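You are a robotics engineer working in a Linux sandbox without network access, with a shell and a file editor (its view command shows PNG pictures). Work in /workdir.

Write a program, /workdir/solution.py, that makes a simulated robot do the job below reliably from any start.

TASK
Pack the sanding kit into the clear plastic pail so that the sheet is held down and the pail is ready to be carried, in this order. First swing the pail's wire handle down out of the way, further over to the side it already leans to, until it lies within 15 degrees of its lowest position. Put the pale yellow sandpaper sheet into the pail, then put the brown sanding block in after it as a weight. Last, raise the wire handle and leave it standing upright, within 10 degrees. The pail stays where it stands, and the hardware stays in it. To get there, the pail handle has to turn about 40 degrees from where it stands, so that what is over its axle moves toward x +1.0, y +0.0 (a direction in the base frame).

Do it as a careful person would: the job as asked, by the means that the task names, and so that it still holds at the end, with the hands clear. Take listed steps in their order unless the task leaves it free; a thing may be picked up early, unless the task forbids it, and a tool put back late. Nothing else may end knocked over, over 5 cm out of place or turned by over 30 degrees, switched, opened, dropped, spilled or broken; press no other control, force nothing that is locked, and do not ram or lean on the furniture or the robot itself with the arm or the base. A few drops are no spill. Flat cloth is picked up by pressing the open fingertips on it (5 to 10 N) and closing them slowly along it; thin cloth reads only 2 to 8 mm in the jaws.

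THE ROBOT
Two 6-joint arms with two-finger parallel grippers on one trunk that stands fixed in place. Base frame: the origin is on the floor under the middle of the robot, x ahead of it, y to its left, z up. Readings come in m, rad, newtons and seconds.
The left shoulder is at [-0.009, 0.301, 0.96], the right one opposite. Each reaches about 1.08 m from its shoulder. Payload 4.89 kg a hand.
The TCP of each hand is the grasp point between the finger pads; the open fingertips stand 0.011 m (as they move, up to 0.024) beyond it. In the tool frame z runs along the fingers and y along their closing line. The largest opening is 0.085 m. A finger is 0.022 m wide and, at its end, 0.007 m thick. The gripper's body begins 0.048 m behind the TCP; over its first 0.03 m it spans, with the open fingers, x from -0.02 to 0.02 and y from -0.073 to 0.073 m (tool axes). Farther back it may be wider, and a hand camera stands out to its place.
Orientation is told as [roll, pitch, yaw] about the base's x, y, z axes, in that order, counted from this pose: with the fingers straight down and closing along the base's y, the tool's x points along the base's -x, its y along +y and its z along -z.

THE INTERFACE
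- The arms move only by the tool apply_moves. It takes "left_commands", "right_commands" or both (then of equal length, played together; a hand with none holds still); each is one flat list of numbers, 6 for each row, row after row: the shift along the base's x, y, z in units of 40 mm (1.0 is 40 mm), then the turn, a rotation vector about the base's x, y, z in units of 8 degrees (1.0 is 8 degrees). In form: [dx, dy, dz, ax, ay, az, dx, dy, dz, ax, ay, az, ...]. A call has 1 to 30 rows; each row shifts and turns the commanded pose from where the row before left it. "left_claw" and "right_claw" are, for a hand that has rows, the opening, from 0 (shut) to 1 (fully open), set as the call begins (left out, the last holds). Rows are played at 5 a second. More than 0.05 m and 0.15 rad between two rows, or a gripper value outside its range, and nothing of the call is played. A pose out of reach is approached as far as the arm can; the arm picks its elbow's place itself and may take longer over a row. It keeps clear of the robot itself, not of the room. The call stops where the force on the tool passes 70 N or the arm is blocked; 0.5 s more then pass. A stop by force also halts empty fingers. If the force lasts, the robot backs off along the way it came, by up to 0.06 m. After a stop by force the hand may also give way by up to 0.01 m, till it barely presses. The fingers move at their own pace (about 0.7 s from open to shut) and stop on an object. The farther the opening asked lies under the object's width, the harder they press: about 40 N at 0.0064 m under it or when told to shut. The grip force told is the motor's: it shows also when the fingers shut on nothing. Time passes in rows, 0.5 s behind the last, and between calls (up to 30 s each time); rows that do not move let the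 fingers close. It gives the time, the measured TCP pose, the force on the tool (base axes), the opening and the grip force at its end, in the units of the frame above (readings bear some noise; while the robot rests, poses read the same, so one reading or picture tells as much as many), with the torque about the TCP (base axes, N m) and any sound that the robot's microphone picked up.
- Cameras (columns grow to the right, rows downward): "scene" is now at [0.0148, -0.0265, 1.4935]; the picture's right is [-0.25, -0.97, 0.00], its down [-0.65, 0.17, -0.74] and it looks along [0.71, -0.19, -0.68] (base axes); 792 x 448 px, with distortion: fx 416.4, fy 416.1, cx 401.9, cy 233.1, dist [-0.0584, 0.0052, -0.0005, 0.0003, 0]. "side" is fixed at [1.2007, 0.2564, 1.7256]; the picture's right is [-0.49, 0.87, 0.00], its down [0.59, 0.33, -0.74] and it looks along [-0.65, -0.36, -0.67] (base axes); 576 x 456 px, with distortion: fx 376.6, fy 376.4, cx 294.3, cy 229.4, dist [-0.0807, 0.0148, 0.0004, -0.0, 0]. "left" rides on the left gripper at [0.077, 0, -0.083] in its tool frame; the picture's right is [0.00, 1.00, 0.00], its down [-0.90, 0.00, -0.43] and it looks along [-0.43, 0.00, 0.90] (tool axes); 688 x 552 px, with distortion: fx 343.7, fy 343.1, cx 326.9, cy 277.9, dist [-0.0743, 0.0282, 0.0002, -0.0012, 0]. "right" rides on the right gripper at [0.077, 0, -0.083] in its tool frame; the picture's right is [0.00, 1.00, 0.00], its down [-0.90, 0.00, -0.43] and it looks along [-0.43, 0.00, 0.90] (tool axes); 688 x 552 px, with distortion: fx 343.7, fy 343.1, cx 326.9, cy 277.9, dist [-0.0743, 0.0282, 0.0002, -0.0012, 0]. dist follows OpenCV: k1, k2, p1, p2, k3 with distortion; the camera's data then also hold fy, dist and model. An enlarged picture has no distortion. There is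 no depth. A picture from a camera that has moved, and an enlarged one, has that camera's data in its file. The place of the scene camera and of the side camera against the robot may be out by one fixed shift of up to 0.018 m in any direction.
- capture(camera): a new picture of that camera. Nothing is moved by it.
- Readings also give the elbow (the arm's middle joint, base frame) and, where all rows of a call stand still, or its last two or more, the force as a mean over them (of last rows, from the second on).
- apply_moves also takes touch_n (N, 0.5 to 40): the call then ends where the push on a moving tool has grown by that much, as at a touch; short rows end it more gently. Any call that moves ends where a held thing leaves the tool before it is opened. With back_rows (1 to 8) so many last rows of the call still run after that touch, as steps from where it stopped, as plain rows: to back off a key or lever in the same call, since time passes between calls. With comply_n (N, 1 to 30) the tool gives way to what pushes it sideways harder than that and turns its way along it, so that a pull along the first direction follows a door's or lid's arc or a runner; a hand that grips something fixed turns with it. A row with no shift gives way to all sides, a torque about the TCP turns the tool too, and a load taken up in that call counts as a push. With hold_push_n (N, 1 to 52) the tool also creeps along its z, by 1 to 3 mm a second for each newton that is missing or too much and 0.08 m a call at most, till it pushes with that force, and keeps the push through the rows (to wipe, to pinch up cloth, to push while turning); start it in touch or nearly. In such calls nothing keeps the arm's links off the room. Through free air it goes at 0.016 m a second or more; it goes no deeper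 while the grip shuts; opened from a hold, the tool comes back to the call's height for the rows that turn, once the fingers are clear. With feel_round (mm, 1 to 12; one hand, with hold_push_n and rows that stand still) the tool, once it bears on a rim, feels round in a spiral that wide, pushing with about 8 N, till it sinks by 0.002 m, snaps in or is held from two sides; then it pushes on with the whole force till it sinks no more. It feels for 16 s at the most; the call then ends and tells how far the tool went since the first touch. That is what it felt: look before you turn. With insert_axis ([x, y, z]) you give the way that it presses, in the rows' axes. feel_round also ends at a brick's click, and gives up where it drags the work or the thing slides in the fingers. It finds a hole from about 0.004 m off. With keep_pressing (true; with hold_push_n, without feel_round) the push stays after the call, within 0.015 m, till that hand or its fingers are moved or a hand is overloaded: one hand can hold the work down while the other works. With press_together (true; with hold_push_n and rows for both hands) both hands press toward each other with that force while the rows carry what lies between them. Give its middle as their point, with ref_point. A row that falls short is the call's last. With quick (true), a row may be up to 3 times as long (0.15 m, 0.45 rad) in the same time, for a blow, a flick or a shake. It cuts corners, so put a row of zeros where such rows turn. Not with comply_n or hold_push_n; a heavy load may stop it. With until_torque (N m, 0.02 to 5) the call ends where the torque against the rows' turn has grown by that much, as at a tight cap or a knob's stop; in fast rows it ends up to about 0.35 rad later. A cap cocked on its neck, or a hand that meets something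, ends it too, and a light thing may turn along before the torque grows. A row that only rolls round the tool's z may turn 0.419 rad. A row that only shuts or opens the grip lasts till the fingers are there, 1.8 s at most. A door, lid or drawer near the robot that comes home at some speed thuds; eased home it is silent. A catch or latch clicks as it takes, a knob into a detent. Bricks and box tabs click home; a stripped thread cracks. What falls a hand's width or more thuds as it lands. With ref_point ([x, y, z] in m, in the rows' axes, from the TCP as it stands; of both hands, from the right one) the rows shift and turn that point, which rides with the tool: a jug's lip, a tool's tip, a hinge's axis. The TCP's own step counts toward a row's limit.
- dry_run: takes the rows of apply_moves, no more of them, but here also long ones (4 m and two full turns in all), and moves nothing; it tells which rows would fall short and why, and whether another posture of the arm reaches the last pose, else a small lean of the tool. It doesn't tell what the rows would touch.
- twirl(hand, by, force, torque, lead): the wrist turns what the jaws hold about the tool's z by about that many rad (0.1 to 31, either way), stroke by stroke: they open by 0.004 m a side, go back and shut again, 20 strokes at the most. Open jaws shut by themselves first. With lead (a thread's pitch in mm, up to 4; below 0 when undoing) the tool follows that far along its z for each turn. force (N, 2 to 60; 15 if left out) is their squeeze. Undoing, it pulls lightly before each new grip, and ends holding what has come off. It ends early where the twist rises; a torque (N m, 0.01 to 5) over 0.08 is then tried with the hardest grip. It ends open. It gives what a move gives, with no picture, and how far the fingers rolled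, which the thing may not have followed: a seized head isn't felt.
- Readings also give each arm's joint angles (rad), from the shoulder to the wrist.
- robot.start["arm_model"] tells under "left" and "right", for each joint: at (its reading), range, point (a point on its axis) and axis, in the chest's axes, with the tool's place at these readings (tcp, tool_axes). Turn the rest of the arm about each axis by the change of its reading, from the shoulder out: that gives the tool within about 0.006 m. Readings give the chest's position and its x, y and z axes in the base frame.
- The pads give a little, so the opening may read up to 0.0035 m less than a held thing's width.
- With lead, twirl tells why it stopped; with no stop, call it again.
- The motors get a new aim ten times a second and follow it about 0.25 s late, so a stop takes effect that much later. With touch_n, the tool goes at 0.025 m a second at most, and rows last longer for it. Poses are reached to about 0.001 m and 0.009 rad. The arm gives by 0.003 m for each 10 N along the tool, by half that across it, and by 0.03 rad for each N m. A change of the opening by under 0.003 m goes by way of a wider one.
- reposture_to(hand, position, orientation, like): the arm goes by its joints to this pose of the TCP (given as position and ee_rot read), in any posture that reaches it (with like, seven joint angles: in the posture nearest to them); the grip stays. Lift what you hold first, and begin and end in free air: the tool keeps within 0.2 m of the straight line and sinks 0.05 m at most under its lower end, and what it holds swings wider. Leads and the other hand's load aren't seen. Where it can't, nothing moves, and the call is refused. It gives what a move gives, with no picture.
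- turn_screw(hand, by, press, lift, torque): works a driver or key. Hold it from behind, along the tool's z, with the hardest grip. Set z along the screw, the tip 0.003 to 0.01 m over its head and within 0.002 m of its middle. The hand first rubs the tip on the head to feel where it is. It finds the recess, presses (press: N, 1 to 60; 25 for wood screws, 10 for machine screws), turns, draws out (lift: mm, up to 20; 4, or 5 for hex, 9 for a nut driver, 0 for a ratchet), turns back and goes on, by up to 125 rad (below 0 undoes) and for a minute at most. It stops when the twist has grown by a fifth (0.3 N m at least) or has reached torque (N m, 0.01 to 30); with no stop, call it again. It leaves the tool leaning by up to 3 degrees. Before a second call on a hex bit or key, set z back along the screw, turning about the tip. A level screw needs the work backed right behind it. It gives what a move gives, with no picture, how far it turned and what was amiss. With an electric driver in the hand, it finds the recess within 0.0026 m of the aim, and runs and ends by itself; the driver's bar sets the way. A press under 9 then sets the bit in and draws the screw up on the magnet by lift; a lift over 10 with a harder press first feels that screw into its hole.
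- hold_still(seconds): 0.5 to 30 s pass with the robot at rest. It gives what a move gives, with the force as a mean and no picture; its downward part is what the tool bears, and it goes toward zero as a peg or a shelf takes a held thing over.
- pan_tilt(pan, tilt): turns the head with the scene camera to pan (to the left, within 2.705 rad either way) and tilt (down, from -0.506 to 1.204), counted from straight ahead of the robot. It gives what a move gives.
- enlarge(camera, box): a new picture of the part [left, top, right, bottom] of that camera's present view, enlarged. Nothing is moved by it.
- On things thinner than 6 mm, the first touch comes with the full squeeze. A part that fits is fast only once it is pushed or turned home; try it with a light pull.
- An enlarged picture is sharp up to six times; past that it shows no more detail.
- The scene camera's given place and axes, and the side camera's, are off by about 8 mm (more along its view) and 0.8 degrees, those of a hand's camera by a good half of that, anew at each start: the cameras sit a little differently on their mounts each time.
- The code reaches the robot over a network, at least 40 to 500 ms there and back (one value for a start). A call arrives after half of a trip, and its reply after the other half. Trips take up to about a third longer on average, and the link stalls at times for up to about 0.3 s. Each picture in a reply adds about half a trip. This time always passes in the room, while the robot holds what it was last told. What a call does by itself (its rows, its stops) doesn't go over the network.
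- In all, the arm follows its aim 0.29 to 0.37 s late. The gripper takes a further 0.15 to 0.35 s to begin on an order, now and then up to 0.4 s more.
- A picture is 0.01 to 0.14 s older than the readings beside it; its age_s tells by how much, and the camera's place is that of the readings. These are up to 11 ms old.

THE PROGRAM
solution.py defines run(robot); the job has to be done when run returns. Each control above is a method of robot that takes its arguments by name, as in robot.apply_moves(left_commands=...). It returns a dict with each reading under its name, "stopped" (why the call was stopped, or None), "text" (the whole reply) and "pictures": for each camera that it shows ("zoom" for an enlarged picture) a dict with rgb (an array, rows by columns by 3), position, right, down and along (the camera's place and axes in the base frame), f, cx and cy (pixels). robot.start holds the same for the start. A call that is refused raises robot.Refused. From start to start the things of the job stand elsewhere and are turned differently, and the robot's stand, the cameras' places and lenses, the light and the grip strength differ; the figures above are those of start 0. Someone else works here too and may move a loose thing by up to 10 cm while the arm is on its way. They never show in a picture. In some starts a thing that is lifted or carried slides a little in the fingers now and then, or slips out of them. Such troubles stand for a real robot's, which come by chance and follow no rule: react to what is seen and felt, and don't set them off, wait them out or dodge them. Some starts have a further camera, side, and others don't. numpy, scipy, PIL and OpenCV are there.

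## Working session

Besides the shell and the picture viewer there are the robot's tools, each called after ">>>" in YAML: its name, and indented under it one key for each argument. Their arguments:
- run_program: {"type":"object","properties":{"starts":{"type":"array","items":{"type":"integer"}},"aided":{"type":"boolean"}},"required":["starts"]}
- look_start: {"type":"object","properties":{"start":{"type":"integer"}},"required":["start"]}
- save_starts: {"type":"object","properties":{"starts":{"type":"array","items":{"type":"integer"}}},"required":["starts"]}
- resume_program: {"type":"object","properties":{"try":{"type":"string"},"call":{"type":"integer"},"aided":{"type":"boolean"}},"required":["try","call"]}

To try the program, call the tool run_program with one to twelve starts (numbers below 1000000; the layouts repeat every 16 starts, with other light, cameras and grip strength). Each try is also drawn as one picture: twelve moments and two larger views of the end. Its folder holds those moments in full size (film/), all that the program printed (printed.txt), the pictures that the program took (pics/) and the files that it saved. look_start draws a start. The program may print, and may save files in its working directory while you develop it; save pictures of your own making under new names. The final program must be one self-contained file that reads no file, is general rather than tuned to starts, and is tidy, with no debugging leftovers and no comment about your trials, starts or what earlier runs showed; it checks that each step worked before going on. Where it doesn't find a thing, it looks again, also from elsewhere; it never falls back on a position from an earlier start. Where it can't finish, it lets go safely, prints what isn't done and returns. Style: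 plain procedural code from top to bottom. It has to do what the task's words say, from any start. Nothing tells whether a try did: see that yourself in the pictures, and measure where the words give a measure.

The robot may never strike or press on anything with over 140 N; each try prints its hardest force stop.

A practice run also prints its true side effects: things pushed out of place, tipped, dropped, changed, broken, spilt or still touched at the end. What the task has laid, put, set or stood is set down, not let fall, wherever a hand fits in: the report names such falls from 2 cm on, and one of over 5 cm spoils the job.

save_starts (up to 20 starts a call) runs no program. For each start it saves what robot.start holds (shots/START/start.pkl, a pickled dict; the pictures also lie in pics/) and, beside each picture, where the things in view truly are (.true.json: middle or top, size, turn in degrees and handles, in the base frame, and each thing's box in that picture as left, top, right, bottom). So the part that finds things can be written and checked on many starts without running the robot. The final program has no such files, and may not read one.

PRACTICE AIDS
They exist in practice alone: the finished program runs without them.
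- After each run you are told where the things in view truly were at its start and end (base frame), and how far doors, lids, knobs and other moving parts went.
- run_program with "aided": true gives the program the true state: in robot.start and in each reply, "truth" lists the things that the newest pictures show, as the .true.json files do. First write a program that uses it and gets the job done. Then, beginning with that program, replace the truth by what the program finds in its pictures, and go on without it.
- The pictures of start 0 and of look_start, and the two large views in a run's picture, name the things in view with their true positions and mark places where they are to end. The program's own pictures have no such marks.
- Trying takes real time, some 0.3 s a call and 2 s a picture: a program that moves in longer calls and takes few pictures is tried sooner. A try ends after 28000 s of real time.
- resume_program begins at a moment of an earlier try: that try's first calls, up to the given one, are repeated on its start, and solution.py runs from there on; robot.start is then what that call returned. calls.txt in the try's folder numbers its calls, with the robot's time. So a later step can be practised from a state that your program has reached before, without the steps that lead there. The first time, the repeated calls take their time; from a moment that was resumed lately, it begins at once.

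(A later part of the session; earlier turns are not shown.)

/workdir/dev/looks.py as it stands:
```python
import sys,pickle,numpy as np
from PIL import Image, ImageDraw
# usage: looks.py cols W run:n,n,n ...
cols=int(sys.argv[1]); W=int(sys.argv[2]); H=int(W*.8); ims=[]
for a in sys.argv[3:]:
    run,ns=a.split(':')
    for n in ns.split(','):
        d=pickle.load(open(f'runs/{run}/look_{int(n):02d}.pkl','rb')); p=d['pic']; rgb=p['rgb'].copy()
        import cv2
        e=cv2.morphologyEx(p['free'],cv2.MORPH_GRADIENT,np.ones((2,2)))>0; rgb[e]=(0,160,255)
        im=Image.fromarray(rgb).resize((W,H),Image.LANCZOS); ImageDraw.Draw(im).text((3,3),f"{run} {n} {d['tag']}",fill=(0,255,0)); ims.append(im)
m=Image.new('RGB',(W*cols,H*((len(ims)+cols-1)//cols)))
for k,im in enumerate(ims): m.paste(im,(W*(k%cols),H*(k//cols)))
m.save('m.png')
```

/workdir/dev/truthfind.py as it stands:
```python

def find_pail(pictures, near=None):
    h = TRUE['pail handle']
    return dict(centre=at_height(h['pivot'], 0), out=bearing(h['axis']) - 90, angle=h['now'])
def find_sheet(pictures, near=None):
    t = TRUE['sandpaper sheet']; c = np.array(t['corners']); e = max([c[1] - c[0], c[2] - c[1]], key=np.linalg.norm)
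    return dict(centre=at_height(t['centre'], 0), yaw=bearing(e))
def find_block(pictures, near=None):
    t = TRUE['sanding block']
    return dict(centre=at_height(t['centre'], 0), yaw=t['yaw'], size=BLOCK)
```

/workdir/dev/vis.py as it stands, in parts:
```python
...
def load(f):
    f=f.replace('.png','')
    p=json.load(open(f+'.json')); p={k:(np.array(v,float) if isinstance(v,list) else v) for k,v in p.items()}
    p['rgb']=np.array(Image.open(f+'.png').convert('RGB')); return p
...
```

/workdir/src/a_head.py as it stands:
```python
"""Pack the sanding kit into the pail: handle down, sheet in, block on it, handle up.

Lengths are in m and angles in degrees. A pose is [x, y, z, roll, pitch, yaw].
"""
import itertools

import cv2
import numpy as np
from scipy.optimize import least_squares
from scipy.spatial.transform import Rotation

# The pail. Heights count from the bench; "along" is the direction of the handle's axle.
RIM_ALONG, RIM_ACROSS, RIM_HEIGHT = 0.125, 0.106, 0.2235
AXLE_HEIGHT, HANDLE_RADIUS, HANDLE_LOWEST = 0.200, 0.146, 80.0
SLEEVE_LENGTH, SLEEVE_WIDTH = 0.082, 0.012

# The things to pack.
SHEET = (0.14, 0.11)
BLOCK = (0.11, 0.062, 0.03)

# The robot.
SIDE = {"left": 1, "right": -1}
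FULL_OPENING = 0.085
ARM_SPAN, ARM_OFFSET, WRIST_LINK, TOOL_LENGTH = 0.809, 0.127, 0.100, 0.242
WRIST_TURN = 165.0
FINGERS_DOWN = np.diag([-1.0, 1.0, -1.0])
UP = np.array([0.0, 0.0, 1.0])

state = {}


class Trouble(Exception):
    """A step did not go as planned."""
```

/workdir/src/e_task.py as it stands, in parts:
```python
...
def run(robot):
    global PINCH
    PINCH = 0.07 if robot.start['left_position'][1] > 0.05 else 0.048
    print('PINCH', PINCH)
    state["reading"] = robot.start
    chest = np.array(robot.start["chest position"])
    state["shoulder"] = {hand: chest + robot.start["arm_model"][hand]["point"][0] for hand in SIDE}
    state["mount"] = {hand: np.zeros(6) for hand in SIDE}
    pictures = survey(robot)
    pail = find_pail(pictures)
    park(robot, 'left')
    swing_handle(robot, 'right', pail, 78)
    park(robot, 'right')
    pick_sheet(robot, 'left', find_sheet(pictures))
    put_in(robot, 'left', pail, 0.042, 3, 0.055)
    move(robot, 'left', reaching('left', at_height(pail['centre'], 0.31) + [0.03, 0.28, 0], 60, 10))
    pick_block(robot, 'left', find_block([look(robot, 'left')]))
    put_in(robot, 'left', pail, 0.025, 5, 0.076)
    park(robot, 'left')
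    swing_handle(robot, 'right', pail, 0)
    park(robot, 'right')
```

View /workdir/m.png

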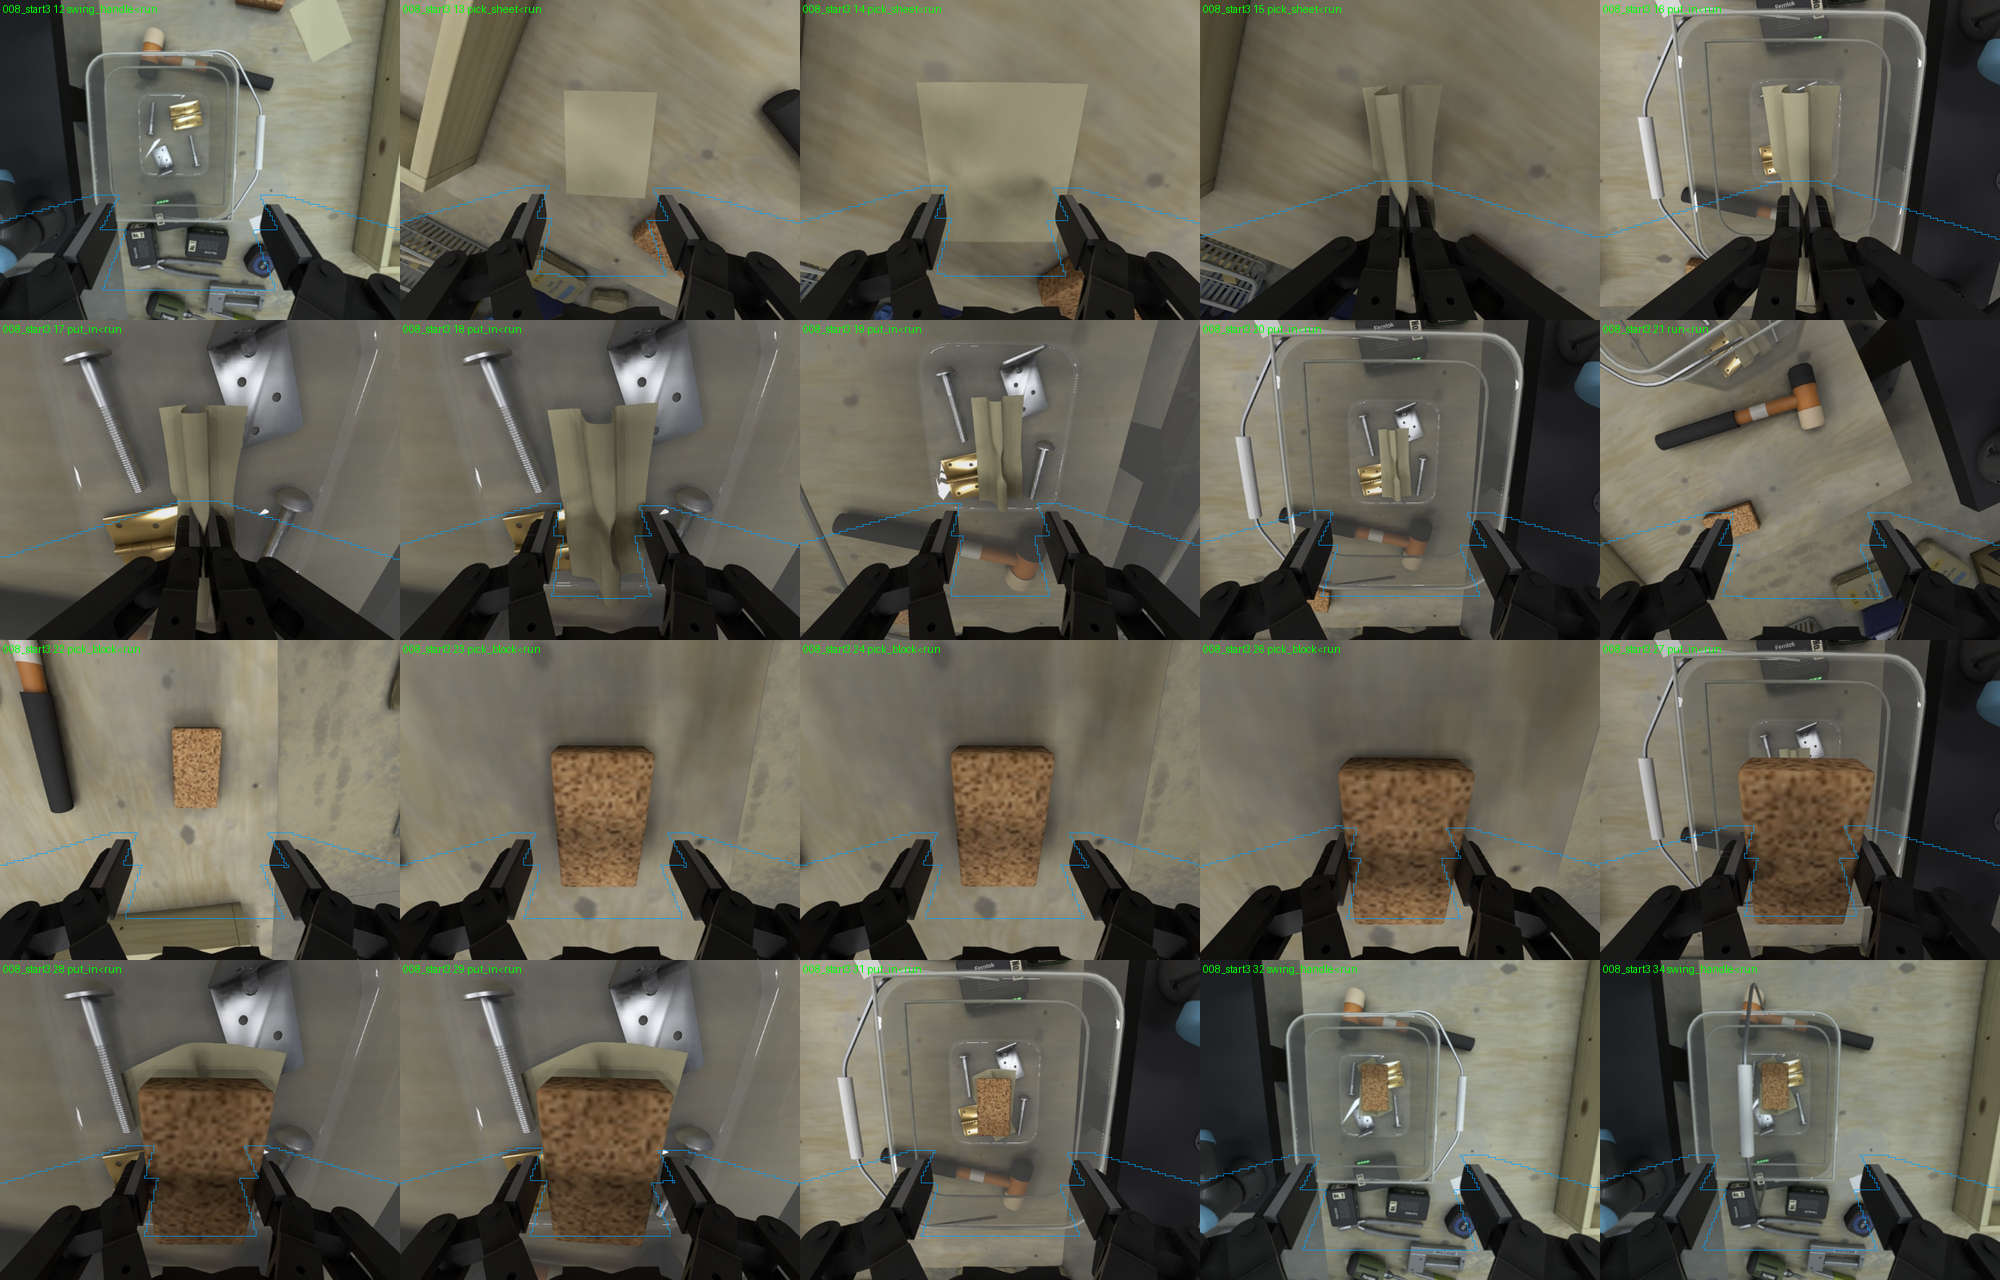

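```bash
cd /workdir && sed -i "s/    PINCH = 0.07 if robot.start\['left_position'\]\[1\] > 0.05 else 0.048/    PINCH = 0.048/" src/e_task.py && grep -n "PINCH =" src/e_task.py && cat src/a_head.py src/b_motion.py src/c_camera.py dev/truthfind.py src/e_task.py dev/stubs.py > solution.py && python -c "import solution" && df -h /workdir | tail -1
```

```text
120:    PINCH = 0.048
/dev/vda        252G  1.7G   80G   3% /
```

>>> run_program:
  starts: [0,2,4,5,8,10]
  aided: true

```text
start 0: the program ran to its end; ended at 192 s after 92 calls; force stops 0; side effects: none; picture: runs/009_start0/film.png
truly, at the start (base frame, m): pail handle middle [0.642, -0.247, 1.203], turned to 35.0 degrees (shut -80.0, open 80.0); sandpaper sheet middle [0.94, 0.02, 0.9]; clear pail middle [0.57, -0.245, 1.012], turned 88.0 degrees; sanding block middle [0.635, 0.11, 0.915], turned 176.0 degrees
truly, at the end (base frame, m): pail handle middle [0.571, -0.245, 1.226], turned to -0.8 degrees (shut -80.0, open 80.0); sandpaper sheet middle [0.573, -0.222, 0.913]; clear pail middle [0.573, -0.245, 1.012], turned 89.0 degrees; sanding block middle [0.572, -0.227, 0.932], turned -92.0 degrees; number 2 battery pack middle [0.475, -0.535, 0.925], turned 95.0 degrees; number 3 battery pack middle [0.57, -0.445, 0.925], turned -170.0 degrees; angle bracket middle [0.541, -0.304, 0.934], turned 111.0 degrees
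truly, parts that move: pail handle turns from -80 (shut) to 80 (open) degrees: 35 at the start, -0.8 to 80 on the way, -0.8 at the end; tape measure lock slides from 0 (shut) to 10 (open) mm: 0 at the start, 0 to 0 on the way, 0 at the end; tape measure hook slides from 0 (shut) to 1000 (open) mm: -0 at the start, -0 to -0 on the way, -0 at the end
[0.571, -0.245, 1.012], 88.0), 'sanding b': ([0.57, -0.228, 0.932], -92.0)}
  t151.8 l n6 {} p[0.5715, -0.2269, 1.0682] r[-0.2, -0.3, 88.3] F[0.3, 0.0, -0.8] o0.0766 g0  
  look 30 left put_in<run {'pail hand': ([0.695, -0.249, 1.122], 80.0), 'sandpaper': ([0.571, -0.222, 0.913], None), 'clear pai': ([0.571, -0.245, 1.012], 88.0), 'sanding b': ([0.57, -0.228, 0.932], -92.0)}
  t155.4 l n8 {} p[0.5718, -0.2272, 1.2099] r[-2.3, 15.0, 88.3] F[0.0, 0.1, 0.2] o0.0766 g0  
  t157.3 l n2 {'left_claw': 1.0} p[0.5719, -0.2273, 1.2097] r[-2.3, 15.0, 88.3] F[0.2, 0.5, 0.0] o0.0849 g0  
  look 31 left put_in<run {'pail hand': ([0.695, -0.249, 1.122], 80.0), 'sandpaper': ([0.571, -0.222, 0.913], None), 'clear pai': ([0.571, -0.245, 1.012], 88.0), 'sanding b': ([0.57, -0.228, 0.932], -92.0)}
  t162.8 l n18 {} p[0.4207, 0.449, 1.3188] r[-0.6, 0.2, 0.1] F[0.1, -0.9, -0.5] o0.0849 g0  
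  t166.7 r n14 {'right_claw': 1.0} p[0.6104, -0.2761, 1.319] r[-0.3, 15.0, -91.6] F[0.5, 0.6, -0.1] o0.0852 g0  
  look 32 right swing_handle<run {'pail hand': ([0.695, -0.249, 1.122], 80.0), 'sandpaper': ([0.571, -0.222, 0.913], None), 'clear pai': ([0.571, -0.245, 1.012], 88.0), 'sanding b': ([0.57, -0.228, 0.932], -92.0)}
slant 65
  t169.7 r n5 {'right_claw': 0.35} p[0.7278, -0.2498, 1.1716] r[-14.7, 0.0, -91.9] F[-0.6, -0.9, -0.5] o0.0294 g0  
  look 33 right swing_handle<run {'pail hand': ([0.695, -0.249, 1.122], 80.0), 'sandpaper': ([0.571, -0.222, 0.913], None), 'clear pai': ([0.571, -0.245, 1.012], 88.0), 'sanding b': ([0.57, -0.228, 0.932], -92.0)}
  t172.6 r n5 {} p[0.7163, -0.2498, 1.1328] r[-14.9, 0.0, -91.5] F[0.4, -0.3, -0.1] o0.0294 g0  
  t174.8 r n2 {'right_claw': 0.1} p[0.7159, -0.2498, 1.1329] r[-14.9, 0.0, -91.5] F[-0.8, -0.7, 0.5] o0.0113 g16  
sleeve 0.0113
  t179.7 r n19 {} p[0.5629, -0.2448, 1.2488] r[65.0, 0.1, -91.5] F[1.6, 0.9, -1.9] o0.0113 g16  
  t181.7 r n2 {'right_claw': 0.35} p[0.5629, -0.2449, 1.2489] r[64.9, 0.1, -91.5] F[0.7, 0.8, -0.2] o0.0296 g0  
  t183.4 r n3 {} p[0.5261, -0.243, 1.2654] r[65.0, 0.1, -92.0] F[-0.1, 0.1, 0.4] o0.0296 g0  
  t186.7 r n11 {'right_claw': 1.0} p[0.6105, -0.2759, 1.319] r[0.4, 14.9, -91.6] F[0.2, 0.3, -0.2] o0.0850 g0  
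  look 34 right swing_handle<run {'pail hand': ([0.571, -0.245, 1.226], -0.8), 'sandpaper': ([0.573, -0.222, 0.913], None), 'clear pai': ([0.573, -0.245, 1.012], 89.0), 'sanding b': ([0.572, -0.227, 0.932], -92.0)}
  t191.4 r n14 {} p[0.4198, -0.4502, 1.3191] r[-0.5, -0.1, 0.1] F[0.5, -0.2, 0.4] o0.0850 g0

start 2: the program ran to its end; ended at 144 s after 100 calls; force stops 0; side effects: none; picture: runs/009_start2/film.png
truly, at the start (base frame, m): pail handle middle [0.592, -0.197, 1.203], turned to 35.0 degrees (shut -80.0, open 80.0); sandpaper sheet middle [0.89, 0.07, 0.9]; clear pail middle [0.52, -0.195, 1.012], turned 88.0 degrees; sanding block middle [0.631, 0.137, 0.915], turned 31.0 degrees; angle bracket middle [0.488, -0.254, 0.934], turned 110.0 degrees; number 3 battery pack middle [0.52, -0.395, 0.925], turned -170.0 degrees
truly, at the end (base frame, m): pail handle middle [0.519, -0.194, 1.226], turned to -0.7 degrees (shut -80.0, open 80.0); sandpaper sheet middle [0.515, -0.172, 0.911]; clear pail middle [0.521, -0.194, 1.012], turned 89.0 degrees; sanding block middle [0.527, -0.179, 0.93], turned 90.0 degrees; number 2 battery pack middle [0.425, -0.485, 0.925], turned 95.0 degrees; number 3 battery pack middle [0.52, -0.395, 0.925], turned -170.0 degrees; number 1 battery pack middle [0.6, -0.485, 0.925], turned 172.0 degrees; water pump pliers middle [0.524, -0.574, 0.908], turned 170.0 degrees; angle bracket middle [0.49, -0.254, 0.934], turned 111.0 degrees
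truly, parts that move: pail handle turns from -80 (shut) to 80 (open) degrees: 35 at the start, -0.8 to 80 on the way, -0.7 at the end; tape measure lock slides from 0 (shut) to 10 (open) mm: 0 at the start, 0 to 0 on the way, 0 at the end; tape measure hook slides from 0 (shut) to 1000 (open) mm: -0 at the start, -0 to -0 on the way, -0 at the end; cordless drill chuck turns from 0 (shut) to 360 (open) degrees: 0 at the start, 0 to 0 on the way, 0 at the end
un {'pail hand': ([0.644, -0.199, 1.122], 80.0), 'sandpaper': ([0.514, -0.173, 0.911], None), 'clear pai': ([0.52, -0.195, 1.012], 88.0), 'sanding b': ([0.525, -0.179, 0.93], 89.0)}
  t114.0 l n8 {} p[0.5223, -0.1779, 1.2109] r[0.3, 11.8, 87.9] F[0.9, 0.1, 0.2] o0.0760 g0  
  t114.8 l n1 {} p[0.52, -0.1767, 1.2097] r[-0.1, 12.5, 88.4] F[0.8, -0.6, 0.5] o0.0760 g0  
  t116.3 l n2 {'left_claw': 1.0} p[0.5199, -0.1765, 1.21] r[-0.1, 12.5, 88.4] F[0.2, 0.6, 0.1] o0.0849 g0  
  look 31 left put_in<run {'pail hand': ([0.644, -0.199, 1.122], 80.0), 'sandpaper': ([0.514, -0.173, 0.911], None), 'clear pai': ([0.52, -0.195, 1.012], 88.0), 'sanding b': ([0.525, -0.179, 0.93], 89.0)}
  t120.7 l n17 {} p[0.4198, 0.4513, 1.32] r[-0.2, -0.4, 0.2] F[0.4, 0.5, 0.6] o0.0849 g0  
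  t124.1 r n14 {'right_claw': 1.0} p[0.5579, -0.2245, 1.3213] r[0.0, 14.8, -91.9] F[-0.3, -0.2, -0.3] o0.0850 g0  
  t125.0 r n1 {'right_claw': 1.0} p[0.5595, -0.2266, 1.3188] r[0.1, 14.9, -91.8] F[-0.2, 0.3, -0.2] o0.0850 g0  
  look 32 right swing_handle<run {'pail hand': ([0.644, -0.199, 1.122], 80.0), 'sandpaper': ([0.514, -0.173, 0.911], None), 'clear pai': ([0.52, -0.195, 1.012], 88.0), 'sanding b': ([0.525, -0.179, 0.93], 89.0)}
slant 55
  t127.0 r n6 {'right_claw': 0.35} p[0.6852, -0.2009, 1.1694] r[-25.0, 0.4, -91.7] F[-1.1, 0.5, 0.2] o0.0298 g0  
  look 33 right swing_handle<run {'pail hand': ([0.644, -0.199, 1.122], 80.0), 'sandpaper': ([0.514, -0.173, 0.911], None), 'clear pai': ([0.52, -0.195, 1.012], 88.0), 'sanding b': ([0.525, -0.179, 0.93], 89.0)}
  t128.8 r n5 {} p[0.6687, -0.2002, 1.1323] r[-25.5, -0.1, -91.8] F[-0.1, 0.0, -0.2] o0.0298 g0  
  t130.3 r n2 {'right_claw': 0.1} p[0.6684, -0.1999, 1.1328] r[-25.5, -0.1, -91.7] F[-1.7, 0.1, 2.1] o0.0117 g9  
sleeve 0.0117
  t134.8 r n19 {} p[0.5119, -0.1943, 1.2499] r[55.4, 0.1, -91.6] F[0.5, -1.0, -0.1] o0.0117 g9  
  t136.2 r n2 {'right_claw': 0.35} p[0.5119, -0.1943, 1.2499] r[55.4, 0.1, -91.6] F[-0.8, 0.7, -0.5] o0.0299 g0  
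  t137.5 r n3 {} p[0.4787, -0.194, 1.2748] r[54.9, -0.2, -91.5] F[0.2, -0.2, 0.6] o0.0299 g0  
  t140.1 r n9 {'right_claw': 1.0} p[0.5598, -0.2275, 1.3187] r[-0.2, 15.1, -92.2] F[0.8, -0.7, -0.8] o0.0851 g0  
  look 34 right swing_handle<run {'pail hand': ([0.519, -0.194, 1.226], -0.7), 'sandpaper': ([0.515, -0.172, 0.911], None), 'clear pai': ([0.521, -0.194, 1.012], 89.0), 'sanding b': ([0.527, -0.179, 0.93], 90.0)}
  t143.7 r n14 {} p[0.4204, -0.4485, 1.3202] r[0.3, -0.5, 0.3] F[-0.4, 0.2, 0.2] o0.0851 g0

start 4: the program ran to its end; ended at 188 s after 92 calls; force stops 0; side effects: none; picture: runs/009_start4/film.png
truly, at the start (base frame, m): pail handle middle [0.592, -0.197, 1.203], turned to 35.0 degrees (shut -80.0, open 80.0); sandpaper sheet middle [0.89, 0.07, 0.9]; clear pail middle [0.52, -0.195, 1.012], turned 88.0 degrees; sanding block middle [0.591, 0.186, 0.915], turned -17.0 degrees; angle bracket middle [0.488, -0.254, 0.934], turned 110.0 degrees; number 3 battery pack middle [0.52, -0.395, 0.925], turned -170.0 degrees
truly, at the end (base frame, m): pail handle middle [0.522, -0.196, 1.226], turned to -0.3 degrees (shut -80.0, open 80.0); sandpaper sheet middle [0.519, -0.174, 0.908]; clear pail middle [0.523, -0.196, 1.012], turned 88.0 degrees; sanding block middle [0.523, -0.177, 0.926], turned 88.0 degrees; number 2 battery pack middle [0.425, -0.485, 0.925], turned 95.0 degrees; number 3 battery pack middle [0.52, -0.395, 0.925], turned -170.0 degrees; number 1 battery pack middle [0.6, -0.485, 0.925], turned 172.0 degrees; water pump pliers middle [0.524, -0.574, 0.908], turned 170.0 degrees; angle bracket middle [0.491, -0.255, 0.934], turned 110.0 degrees
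truly, parts that move: pail handle turns from -80 (shut) to 80 (open) degrees: 35 at the start, -0.3 to 80 on the way, -0.3 at the end; cordless drill chuck turns from 0 (shut) to 360 (open) degrees: 0 at the start, 0 to 0 on the way, 0 at the end; tape measure lock slides from 0 (shut) to 10 (open) mm: 0 at the start, 0 to 0 on the way, 0 at the end
clear pai': ([0.52, -0.195, 1.012], 88.0), 'sanding b': ([0.521, -0.177, 0.927], 88.0)}
  t148.4 l n6 {} p[0.5211, -0.1769, 1.0703] r[-0.1, 0.1, 88.6] F[0.6, 0.2, 0.9] o0.0759 g0  
  look 30 left put_in<run {'pail hand': ([0.644, -0.2, 1.122], 80.0), 'sandpaper': ([0.517, -0.174, 0.908], None), 'clear pai': ([0.52, -0.195, 1.012], 88.0), 'sanding b': ([0.521, -0.177, 0.927], 88.0)}
  t151.7 l n7 {} p[0.52, -0.1773, 1.2094] r[-0.1, 11.7, 88.2] F[0.0, -0.9, -0.1] o0.0759 g0  
  t153.7 l n2 {'left_claw': 1.0} p[0.52, -0.1774, 1.2094] r[-0.1, 11.7, 88.2] F[0.6, -0.5, -0.2] o0.0846 g0  
  look 31 left put_in<run {'pail hand': ([0.644, -0.2, 1.122], 80.0), 'sandpaper': ([0.517, -0.174, 0.908], None), 'clear pai': ([0.52, -0.195, 1.012], 88.0), 'sanding b': ([0.521, -0.177, 0.927], 88.0)}
  t159.0 l n17 {} p[0.4199, 0.4502, 1.3205] r[-0.2, -0.1, 0.1] F[0.2, 0.2, -1.0] o0.0846 g0  
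  t163.1 r n14 {'right_claw': 1.0} p[0.5592, -0.2261, 1.3196] r[-0.1, 15.0, -91.7] F[0.0, 0.0, 1.0] o0.0850 g0  
  look 32 right swing_handle<run {'pail hand': ([0.644, -0.2, 1.122], 80.0), 'sandpaper': ([0.517, -0.174, 0.908], None), 'clear pai': ([0.52, -0.195, 1.012], 88.0), 'sanding b': ([0.521, -0.177, 0.927], 88.0)}
slant 55
  t166.0 r n5 {'right_claw': 0.35} p[0.6837, -0.2003, 1.1716] r[-24.8, 0.1, -91.6] F[-0.3, -0.3, 1.1] o0.0306 g0  
  look 33 right swing_handle<run {'pail hand': ([0.644, -0.2, 1.122], 80.0), 'sandpaper': ([0.517, -0.174, 0.908], None), 'clear pai': ([0.52, -0.195, 1.012], 88.0), 'sanding b': ([0.521, -0.177, 0.927], 88.0)}
  t168.9 r n5 {} p[0.6674, -0.1997, 1.1332] r[-25.0, 0.2, -91.7] F[-0.2, 0.7, 0.5] o0.0306 g0  
  t170.9 r n2 {'right_claw': 0.1} p[0.6669, -0.1997, 1.1335] r[-25.1, -0.3, -91.7] F[-0.9, 0.4, 3.5] o0.0118 g13  
sleeve 0.0118
  t175.9 r n19 {} p[0.5146, -0.195, 1.2506] r[55.2, 0.2, -91.4] F[-0.3, 1.7, 0.3] o0.0118 g14  
  t177.9 r n2 {'right_claw': 0.35} p[0.5138, -0.1956, 1.2505] r[55.1, 0.2, -91.4] F[-0.4, -0.8, 0.2] o0.0293 g0  
  t179.7 r n3 {} p[0.4799, -0.1929, 1.2746] r[55.1, 0.2, -91.9] F[-0.2, -0.5, -0.6] o0.0293 g0  
  t182.8 r n9 {'right_claw': 1.0} p[0.5586, -0.2264, 1.3216] r[-0.2, 14.9, -91.6] F[1.3, 0.3, 0.0] o0.0849 g0  
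  look 34 right swing_handle<run {'pail hand': ([0.522, -0.196, 1.226], -0.3), 'sandpaper': ([0.519, -0.174, 0.908], None), 'clear pai': ([0.523, -0.196, 1.012], 88.0), 'sanding b': ([0.523, -0.177, 0.926], 88.0)}
  t187.5 r n14 {} p[0.4207, -0.4498, 1.3186] r[0.0, 0.0, -0.2] F[-0.5, -0.1, -0.3] o0.0849 g0

start 5: the program ran to its end; ended at 160 s after 101 calls; force stops 0; side effects: none; picture: runs/009_start5/film.png
truly, at the start (base frame, m): pail handle middle [0.592, -0.197, 1.203], turned to 35.0 degrees (shut -80.0, open 80.0); sandpaper sheet middle [0.89, 0.07, 0.9]; clear pail middle [0.52, -0.195, 1.012], turned 88.0 degrees; sanding block middle [0.617, 0.167, 0.915], turned 78.0 degrees
truly, at the end (base frame, m): pail handle middle [0.523, -0.193, 1.226], turned to -0.1 degrees (shut -80.0, open 80.0); sandpaper sheet middle [0.518, -0.176, 0.911]; clear pail middle [0.523, -0.193, 1.012], turned 88.0 degrees; sanding block middle [0.525, -0.177, 0.927], turned 87.0 degrees; number 2 battery pack middle [0.425, -0.485, 0.925], turned 95.0 degrees; number 3 battery pack middle [0.52, -0.395, 0.925], turned -170.0 degrees; number 1 battery pack middle [0.6, -0.485, 0.925], turned 172.0 degrees; water pump pliers middle [0.524, -0.574, 0.908], turned 170.0 degrees; angle bracket middle [0.491, -0.252, 0.934], turned 110.0 degrees
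truly, parts that move: pail handle turns from -80 (shut) to 80 (open) degrees: 35 at the start, -0.1 to 80 on the way, -0.1 at the end; tape measure lock slides from 0 (shut) to 10 (open) mm: 0 at the start, 0 to 0 on the way, 0 at the end; tape measure hook slides from 0 (shut) to 1000 (open) mm: -0 at the start, -0 to -0 on the way, -0 at the end; cordless drill chuck turns from 0 (shut) to 360 (open) degrees: 0 at the start, 0 to 0 on the way, 0 at the end
5, 1.2116] r[-0.2, 12.1, 87.6] F[0.1, -0.3, -0.7] o0.0769 g0  
  t126.8 l n1 {} p[0.5216, -0.1774, 1.2109] r[0.2, 12.2, 87.7] F[0.2, -0.5, 0.4] o0.0769 g0  
  t128.4 l n2 {'left_claw': 1.0} p[0.5218, -0.1775, 1.2107] r[0.3, 12.2, 87.7] F[-1.2, 0.3, 0.0] o0.0852 g0  
  look 31 left put_in<run {'pail hand': ([0.645, -0.2, 1.122], 80.0), 'sandpaper': ([0.516, -0.178, 0.911], None), 'clear pai': ([0.521, -0.195, 1.012], 88.0), 'sanding b': ([0.523, -0.179, 0.927], 88.0)}
  t133.0 l n17 {} p[0.42, 0.4504, 1.3193] r[-0.4, 0.0, 0.2] F[-0.8, -0.8, -0.7] o0.0852 g0  
  t136.6 r n14 {'right_claw': 1.0} p[0.5595, -0.2263, 1.3197] r[-0.2, 14.8, -92.4] F[0.1, 0.0, 0.0] o0.0846 g0  
  look 32 right swing_handle<run {'pail hand': ([0.645, -0.2, 1.122], 80.0), 'sandpaper': ([0.516, -0.178, 0.911], None), 'clear pai': ([0.521, -0.195, 1.012], 88.0), 'sanding b': ([0.523, -0.179, 0.927], 88.0)}
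slant 55
  t138.8 r n5 {'right_claw': 0.35} p[0.6862, -0.2051, 1.1719] r[-24.8, 0.1, -92.1] F[-0.2, 0.1, 0.2] o0.0298 g0  
  t139.9 r n1 {'right_claw': 0.35} p[0.6848, -0.2013, 1.17] r[-25.0, 0.1, -92.6] F[-0.2, 0.0, 0.6] o0.0298 g0  
  look 33 right swing_handle<run {'pail hand': ([0.645, -0.2, 1.122], 80.0), 'sandpaper': ([0.516, -0.178, 0.911], None), 'clear pai': ([0.521, -0.195, 1.012], 88.0), 'sanding b': ([0.523, -0.179, 0.927], 88.0)}
  t141.8 r n4 {} p[0.6688, -0.1987, 1.1341] r[-25.2, 0.1, -92.1] F[0.2, 1.0, -0.6] o0.0298 g0  
  t142.9 r n1 {} p[0.6688, -0.2019, 1.1337] r[-25.1, 0.1, -92.1] F[0.4, -1.2, -0.1] o0.0298 g0  
  t144.7 r n2 {'right_claw': 0.1} p[0.6675, -0.2016, 1.1337] r[-25.1, 0.1, -92.1] F[0.3, 0.2, 0.2] o0.0116 g13  
sleeve 0.0116
  t149.4 r n19 {} p[0.5145, -0.1944, 1.2507] r[55.5, 0.1, -92.4] F[1.1, 1.8, -0.3] o0.0116 g13  
  t151.0 r n2 {'right_claw': 0.35} p[0.5145, -0.1944, 1.2507] r[55.4, 0.1, -92.4] F[0.0, 0.7, 0.3] o0.0301 g0  
  t152.5 r n3 {} p[0.4813, -0.1937, 1.2744] r[55.0, 0.1, -92.4] F[-0.3, 0.3, -0.1] o0.0301 g0  
  t155.1 r n9 {'right_claw': 1.0} p[0.5574, -0.2273, 1.3193] r[-0.3, 15.0, -92.5] F[0.0, -0.6, 0.5] o0.0851 g0  
  t156.2 r n1 {'right_claw': 1.0} p[0.5608, -0.2268, 1.3214] r[0.2, 15.0, -92.3] F[-0.5, -0.7, -0.3] o0.0851 g0  
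  look 34 right swing_handle<run {'pail hand': ([0.523, -0.193, 1.226], -0.1), 'sandpaper': ([0.518, -0.176, 0.911], None), 'clear pai': ([0.523, -0.193, 1.012], 88.0), 'sanding b': ([0.525, -0.177, 0.927], 87.0)}
  t160.3 r n14 {} p[0.4204, -0.4487, 1.3195] r[-0.1, -0.3, -0.1] F[-0.3, 0.1, -0.5] o0.0851 g0

start 8: the program ran to its end; ended at 168 s after 108 calls; force stops 0; side effects: none; picture: runs/009_start8/film.png
truly, at the start (base frame, m): pail handle middle [0.592, -0.197, 1.203], turned to 35.0 degrees (shut -80.0, open 80.0); sandpaper sheet middle [0.89, 0.07, 0.9]; clear pail middle [0.52, -0.195, 1.012], turned 88.0 degrees; sanding block middle [0.603, 0.218, 0.915], turned -142.0 degrees
truly, at the end (base frame, m): pail handle middle [0.521, -0.196, 1.226], turned to -2.2 degrees (shut -80.0, open 80.0); sandpaper sheet middle [0.521, -0.178, 0.908]; clear pail middle [0.526, -0.197, 1.012], turned 88.0 degrees; sanding block middle [0.529, -0.182, 0.93], turned -91.0 degrees; number 2 battery pack middle [0.425, -0.485, 0.925], turned 95.0 degrees; number 3 battery pack middle [0.52, -0.395, 0.925], turned -170.0 degrees; number 1 battery pack middle [0.6, -0.485, 0.925], turned 172.0 degrees; water pump pliers middle [0.524, -0.574, 0.908], turned 170.0 degrees; angle bracket middle [0.494, -0.256, 0.934], turned 110.0 degrees
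truly, parts that move: pail handle turns from -80 (shut) to 80 (open) degrees: 35 at the start, -2.3 to 80 on the way, -2.2 at the end; tape measure lock slides from 0 (shut) to 10 (open) mm: 0 at the start, 0 to 0 on the way, 0 at the end; tape measure hook slides from 0 (shut) to 1000 (open) mm: -0 at the start, -0 to -0 on the way, -0 at the end; cordless drill chuck turns from 0 (shut) to 360 (open) degrees: 0 at the start, 0 to 0 on the way, 0 at the end
74, -0.1786, 1.2096] r[-0.1, 12.2, 88.3] F[0.3, 0.8, 0.2] o0.0760 g0  
  t135.4 l n2 {'left_claw': 1.0} p[0.5174, -0.1787, 1.2096] r[-0.1, 12.2, 88.3] F[-0.5, 0.3, -0.7] o0.0852 g0  
  look 31 left put_in<run {'pail hand': ([0.642, -0.2, 1.122], 80.0), 'sandpaper': ([0.513, -0.178, 0.908], None), 'clear pai': ([0.518, -0.196, 1.012], 88.0), 'sanding b': ([0.522, -0.182, 0.93], -91.0)}
  t139.8 l n17 {} p[0.4198, 0.4453, 1.3192] r[-0.1, -0.1, -0.2] F[-0.6, -0.2, -0.6] o0.0852 g0  
  t140.8 l n1 {} p[0.4208, 0.4498, 1.3193] r[0.0, 0.0, 0.3] F[0.6, 0.5, 0.2] o0.0852 g0  
  t144.4 r n14 {'right_claw': 1.0} p[0.5577, -0.2267, 1.3207] r[-0.4, 14.9, -92.0] F[0.7, -0.5, -0.1] o0.0853 g0  
  look 32 right swing_handle<run {'pail hand': ([0.642, -0.2, 1.122], 80.0), 'sandpaper': ([0.513, -0.178, 0.908], None), 'clear pai': ([0.518, -0.196, 1.012], 88.0), 'sanding b': ([0.522, -0.182, 0.93], -91.0)}
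slant 55
  t146.7 r n5 {'right_claw': 0.35} p[0.6849, -0.2002, 1.1674] r[-24.8, 0.2, -91.5] F[0.0, 0.6, -0.3] o0.0303 g0  
  t147.7 r n1 {'right_claw': 0.35} p[0.6821, -0.2011, 1.1702] r[-24.7, 0.2, -91.6] F[0.6, 0.0, 0.2] o0.0303 g0  
  look 33 right swing_handle<run {'pail hand': ([0.642, -0.2, 1.122], 80.0), 'sandpaper': ([0.513, -0.178, 0.908], None), 'clear pai': ([0.518, -0.196, 1.012], 88.0), 'sanding b': ([0.522, -0.182, 0.93], -91.0)}
  t149.8 r n5 {} p[0.6626, -0.2011, 1.1337] r[-25.0, -0.3, -91.6] F[0.3, -0.3, -0.5] o0.0303 g0  
  t150.7 r n1 {} p[0.6658, -0.2002, 1.1335] r[-25.5, -0.1, -92.1] F[-0.2, 0.6, -0.3] o0.0303 g0  
  t152.5 r n2 {'right_claw': 0.1} p[0.6652, -0.2005, 1.1339] r[-25.4, 0.4, -92.1] F[-1.0, 0.5, -0.1] o0.0116 g14  
sleeve 0.0116
  t157.1 r n19 {} p[0.5119, -0.1956, 1.2507] r[55.3, -0.2, -92.0] F[1.7, -0.6, -3.1] o0.0116 g16  
  t159.6 r n2 {'right_claw': 0.35} p[0.5119, -0.1955, 1.2507] r[55.1, -0.2, -92.1] F[0.0, -0.9, 0.0] o0.0293 g0  
  t160.9 r n3 {} p[0.4775, -0.1949, 1.2749] r[55.1, -0.1, -91.6] F[-0.3, 0.2, 0.0] o0.0293 g0  
  t163.5 r n9 {'right_claw': 1.0} p[0.5559, -0.2273, 1.3189] r[-0.1, 15.1, -91.9] F[0.5, 0.2, -1.0] o0.0852 g0  
  look 34 right swing_handle<run {'pail hand': ([0.521, -0.196, 1.226], -2.2), 'sandpaper': ([0.521, -0.178, 0.908], None), 'clear pai': ([0.526, -0.197, 1.012], 88.0), 'sanding b': ([0.529, -0.182, 0.93], -91.0)}
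  t167.3 r n14 {} p[0.4213, -0.4509, 1.3219] r[0.1, -0.2, -0.1] F[0.6, -0.6, 1.0] o0.0852 g0  
  t168.3 r n1 {} p[0.4196, -0.4503, 1.3193] r[-0.1, 0.0, 0.1] F[-0.8, 0.0, -1.0] o0.0852 g0

start 10: the program ran to its end; ended at 160 s after 99 calls; force stops 0; side effects: none; picture: runs/009_start10/film.png
truly, at the start (base frame, m): pail handle middle [0.592, -0.147, 1.203], turned to 35.0 degrees (shut -80.0, open 80.0); sandpaper sheet middle [0.89, 0.12, 0.9]; clear pail middle [0.52, -0.145, 1.012], turned 88.0 degrees; sanding block middle [0.399, 0.229, 0.915], turned -157.0 degrees; angle bracket middle [0.488, -0.204, 0.934], turned 110.0 degrees
truly, at the end (base frame, m): pail handle middle [0.525, -0.148, 1.226], turned to -0.3 degrees (shut -80.0, open 80.0); sandpaper sheet middle [0.527, -0.123, 0.908]; clear pail middle [0.525, -0.148, 1.012], turned 88.0 degrees; sanding block middle [0.526, -0.131, 0.926], turned -93.0 degrees; number 2 battery pack middle [0.425, -0.435, 0.925], turned 95.0 degrees; number 3 battery pack middle [0.52, -0.345, 0.925], turned -170.0 degrees; water pump pliers middle [0.524, -0.524, 0.908], turned 170.0 degrees; number 1 battery pack middle [0.6, -0.435, 0.925], turned 172.0 degrees
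truly, parts that move: pail handle turns from -80 (shut) to 80 (open) degrees: 35 at the start, -0.7 to 80 on the way, -0.3 at the end; tape measure lock slides from 0 (shut) to 10 (open) mm: 0 at the start, 0 to 0 on the way, 0 at the end; tape measure hook slides from 0 (shut) to 1000 (open) mm: -0 at the start, -0 to -0 on the way, -0 at the end; cordless drill chuck turns from 0 (shut) to 360 (open) degrees: 0 at the start, 0 to 0 on the way, 0 at the end; cordless drill clutch ring turns from 0 (shut) to 270 (open) degrees: 270 at the start, 270 to 270 on the way, 270 at the end
ai': ([0.52, -0.146, 1.012], 88.0), 'sanding b': ([0.52, -0.129, 0.926], -92.0)}
  t127.3 l n5 {} p[0.5203, -0.1272, 1.0704] r[0.0, 0.0, 88.3] F[0.5, -0.1, -0.9] o0.0762 g0  
  look 30 left put_in<run {'pail hand': ([0.644, -0.149, 1.122], 80.0), 'sandpaper': ([0.521, -0.121, 0.908], None), 'clear pai': ([0.52, -0.146, 1.012], 88.0), 'sanding b': ([0.52, -0.129, 0.926], -92.0)}
  t130.0 l n8 {} p[0.5211, -0.1282, 1.2111] r[0.0, 11.7, 88.4] F[0.0, -0.2, -0.1] o0.0762 g0  
  t131.7 l n2 {'left_claw': 1.0} p[0.5211, -0.1285, 1.212] r[0.0, 11.7, 88.4] F[0.9, -0.3, -0.5] o0.0847 g0  
  look 31 left put_in<run {'pail hand': ([0.644, -0.149, 1.122], 80.0), 'sandpaper': ([0.521, -0.121, 0.908], None), 'clear pai': ([0.52, -0.146, 1.012], 88.0), 'sanding b': ([0.52, -0.129, 0.926], -92.0)}
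  t135.8 l n15 {} p[0.4209, 0.4512, 1.3199] r[-0.5, 0.0, -0.1] F[-0.4, 0.1, 0.6] o0.0847 g0  
  t139.5 r n14 {'right_claw': 1.0} p[0.5585, -0.1774, 1.3211] r[0.1, 15.0, -91.8] F[0.0, 0.2, 0.1] o0.0852 g0  
  look 32 right swing_handle<run {'pail hand': ([0.644, -0.149, 1.122], 80.0), 'sandpaper': ([0.521, -0.121, 0.908], None), 'clear pai': ([0.52, -0.146, 1.012], 88.0), 'sanding b': ([0.52, -0.129, 0.926], -92.0)}
slant 60
  t141.6 r n5 {'right_claw': 0.35} p[0.6815, -0.1498, 1.1706] r[-20.3, 0.1, -91.9] F[-0.8, 0.2, -0.6] o0.0296 g0  
  look 33 right swing_handle<run {'pail hand': ([0.644, -0.149, 1.122], 80.0), 'sandpaper': ([0.521, -0.121, 0.908], None), 'clear pai': ([0.52, -0.146, 1.012], 88.0), 'sanding b': ([0.52, -0.129, 0.926], -92.0)}
  t143.5 r n4 {} p[0.666, -0.1507, 1.1346] r[-19.9, 0.1, -91.4] F[-0.3, -0.3, -0.2] o0.0296 g0  
  t145.5 r n2 {'right_claw': 0.1} p[0.666, -0.1507, 1.1346] r[-19.9, 0.1, -91.4] F[-0.6, 0.3, -0.5] o0.0115 g13  
sleeve 0.0115
  t150.2 r n19 {} p[0.5127, -0.148, 1.251] r[59.5, -0.1, -91.8] F[0.6, 0.3, -5.7] o0.0115 g13  
  t152.0 r n2 {'right_claw': 0.35} p[0.5118, -0.1479, 1.2521] r[59.9, -0.1, -91.8] F[1.0, 0.1, 0.5] o0.0302 g0  
  t153.4 r n3 {} p[0.479, -0.1441, 1.2703] r[60.1, 0.0, -91.8] F[-0.4, 0.2, -0.8] o0.0302 g0  
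  t156.3 r n10 {'right_claw': 1.0} p[0.5578, -0.178, 1.3207] r[0.3, 15.2, -92.0] F[0.1, 0.4, -0.5] o0.0854 g0  
  look 34 right swing_handle<run {'pail hand': ([0.525, -0.148, 1.226], -0.3), 'sandpaper': ([0.527, -0.123, 0.908], None), 'clear pai': ([0.525, -0.148, 1.012], 88.0), 'sanding b': ([0.526, -0.131, 0.926], -93.0)}
  t160.2 r n14 {} p[0.4214, -0.4488, 1.3208] r[-0.1, -0.3, 0.3] F[-0.8, -0.4, 0.3] o0.0854 g0
```

```bash
cd /workdir && cat > dev/moves.py <<'EOF'
import sys,glob,pickle,numpy as np
for run in sys.argv[1:]:
    prev={}
    print(run)
    for f in sorted(glob.glob(f'{run}/look_*.pkl')):
        d=pickle.load(open(f,'rb'))
        for k,t in d['truth'].items():
            if k[:4] in ('sand','clea'):
                c=np.array(t['centre'])
                if k in prev and np.linalg.norm(c-prev[k])>0.006 and d['opening']>0.065 or k in prev and d['tag'].startswith('pick_sheet') and np.linalg.norm(c-prev[k])>0.006 and d['opening']>.03:
                    print('  ',f[-6:-4],d['tag'],k,prev[k],'->',c,t.get('yaw'))
                prev[k]=c
EOF
python dev/moves.py runs/009_* runs/008_*; grep -h "stopped" runs/009_*/printed.txt | grep -v "changed by as much" | cut -c1-250; python dev/looks.py 6 330 009_start0:15,19,28,30 009_start2:15,19,28,30 009_start4:15,19,28,30 009_start5:15,19,28,30 009_start8:15,19,28,30 009_start10:15,19,28,30
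```

```text
runs/009_start0
runs/009_start10
   34 swing_handle<run sandpaper sheet [ 0.521 -0.121  0.908] -> [ 0.527 -0.123  0.908] None
   34 swing_handle<run sanding block [ 0.52  -0.129  0.926] -> [ 0.526 -0.131  0.926] -93.0
runs/009_start2
   29 put_in<run sanding block [ 0.52  -0.177  0.933] -> [ 0.525 -0.179  0.93 ] 89.0
runs/009_start4
runs/009_start5
runs/009_start8
   34 swing_handle<run sandpaper sheet [ 0.513 -0.178  0.908] -> [ 0.521 -0.178  0.908] None
   34 swing_handle<run clear pail [ 0.518 -0.196  1.012] -> [ 0.526 -0.197  1.012] 88.0
   34 swing_handle<run sanding block [ 0.522 -0.182  0.93 ] -> [ 0.529 -0.182  0.93 ] -91.0
runs/008_start1
runs/008_start3
```

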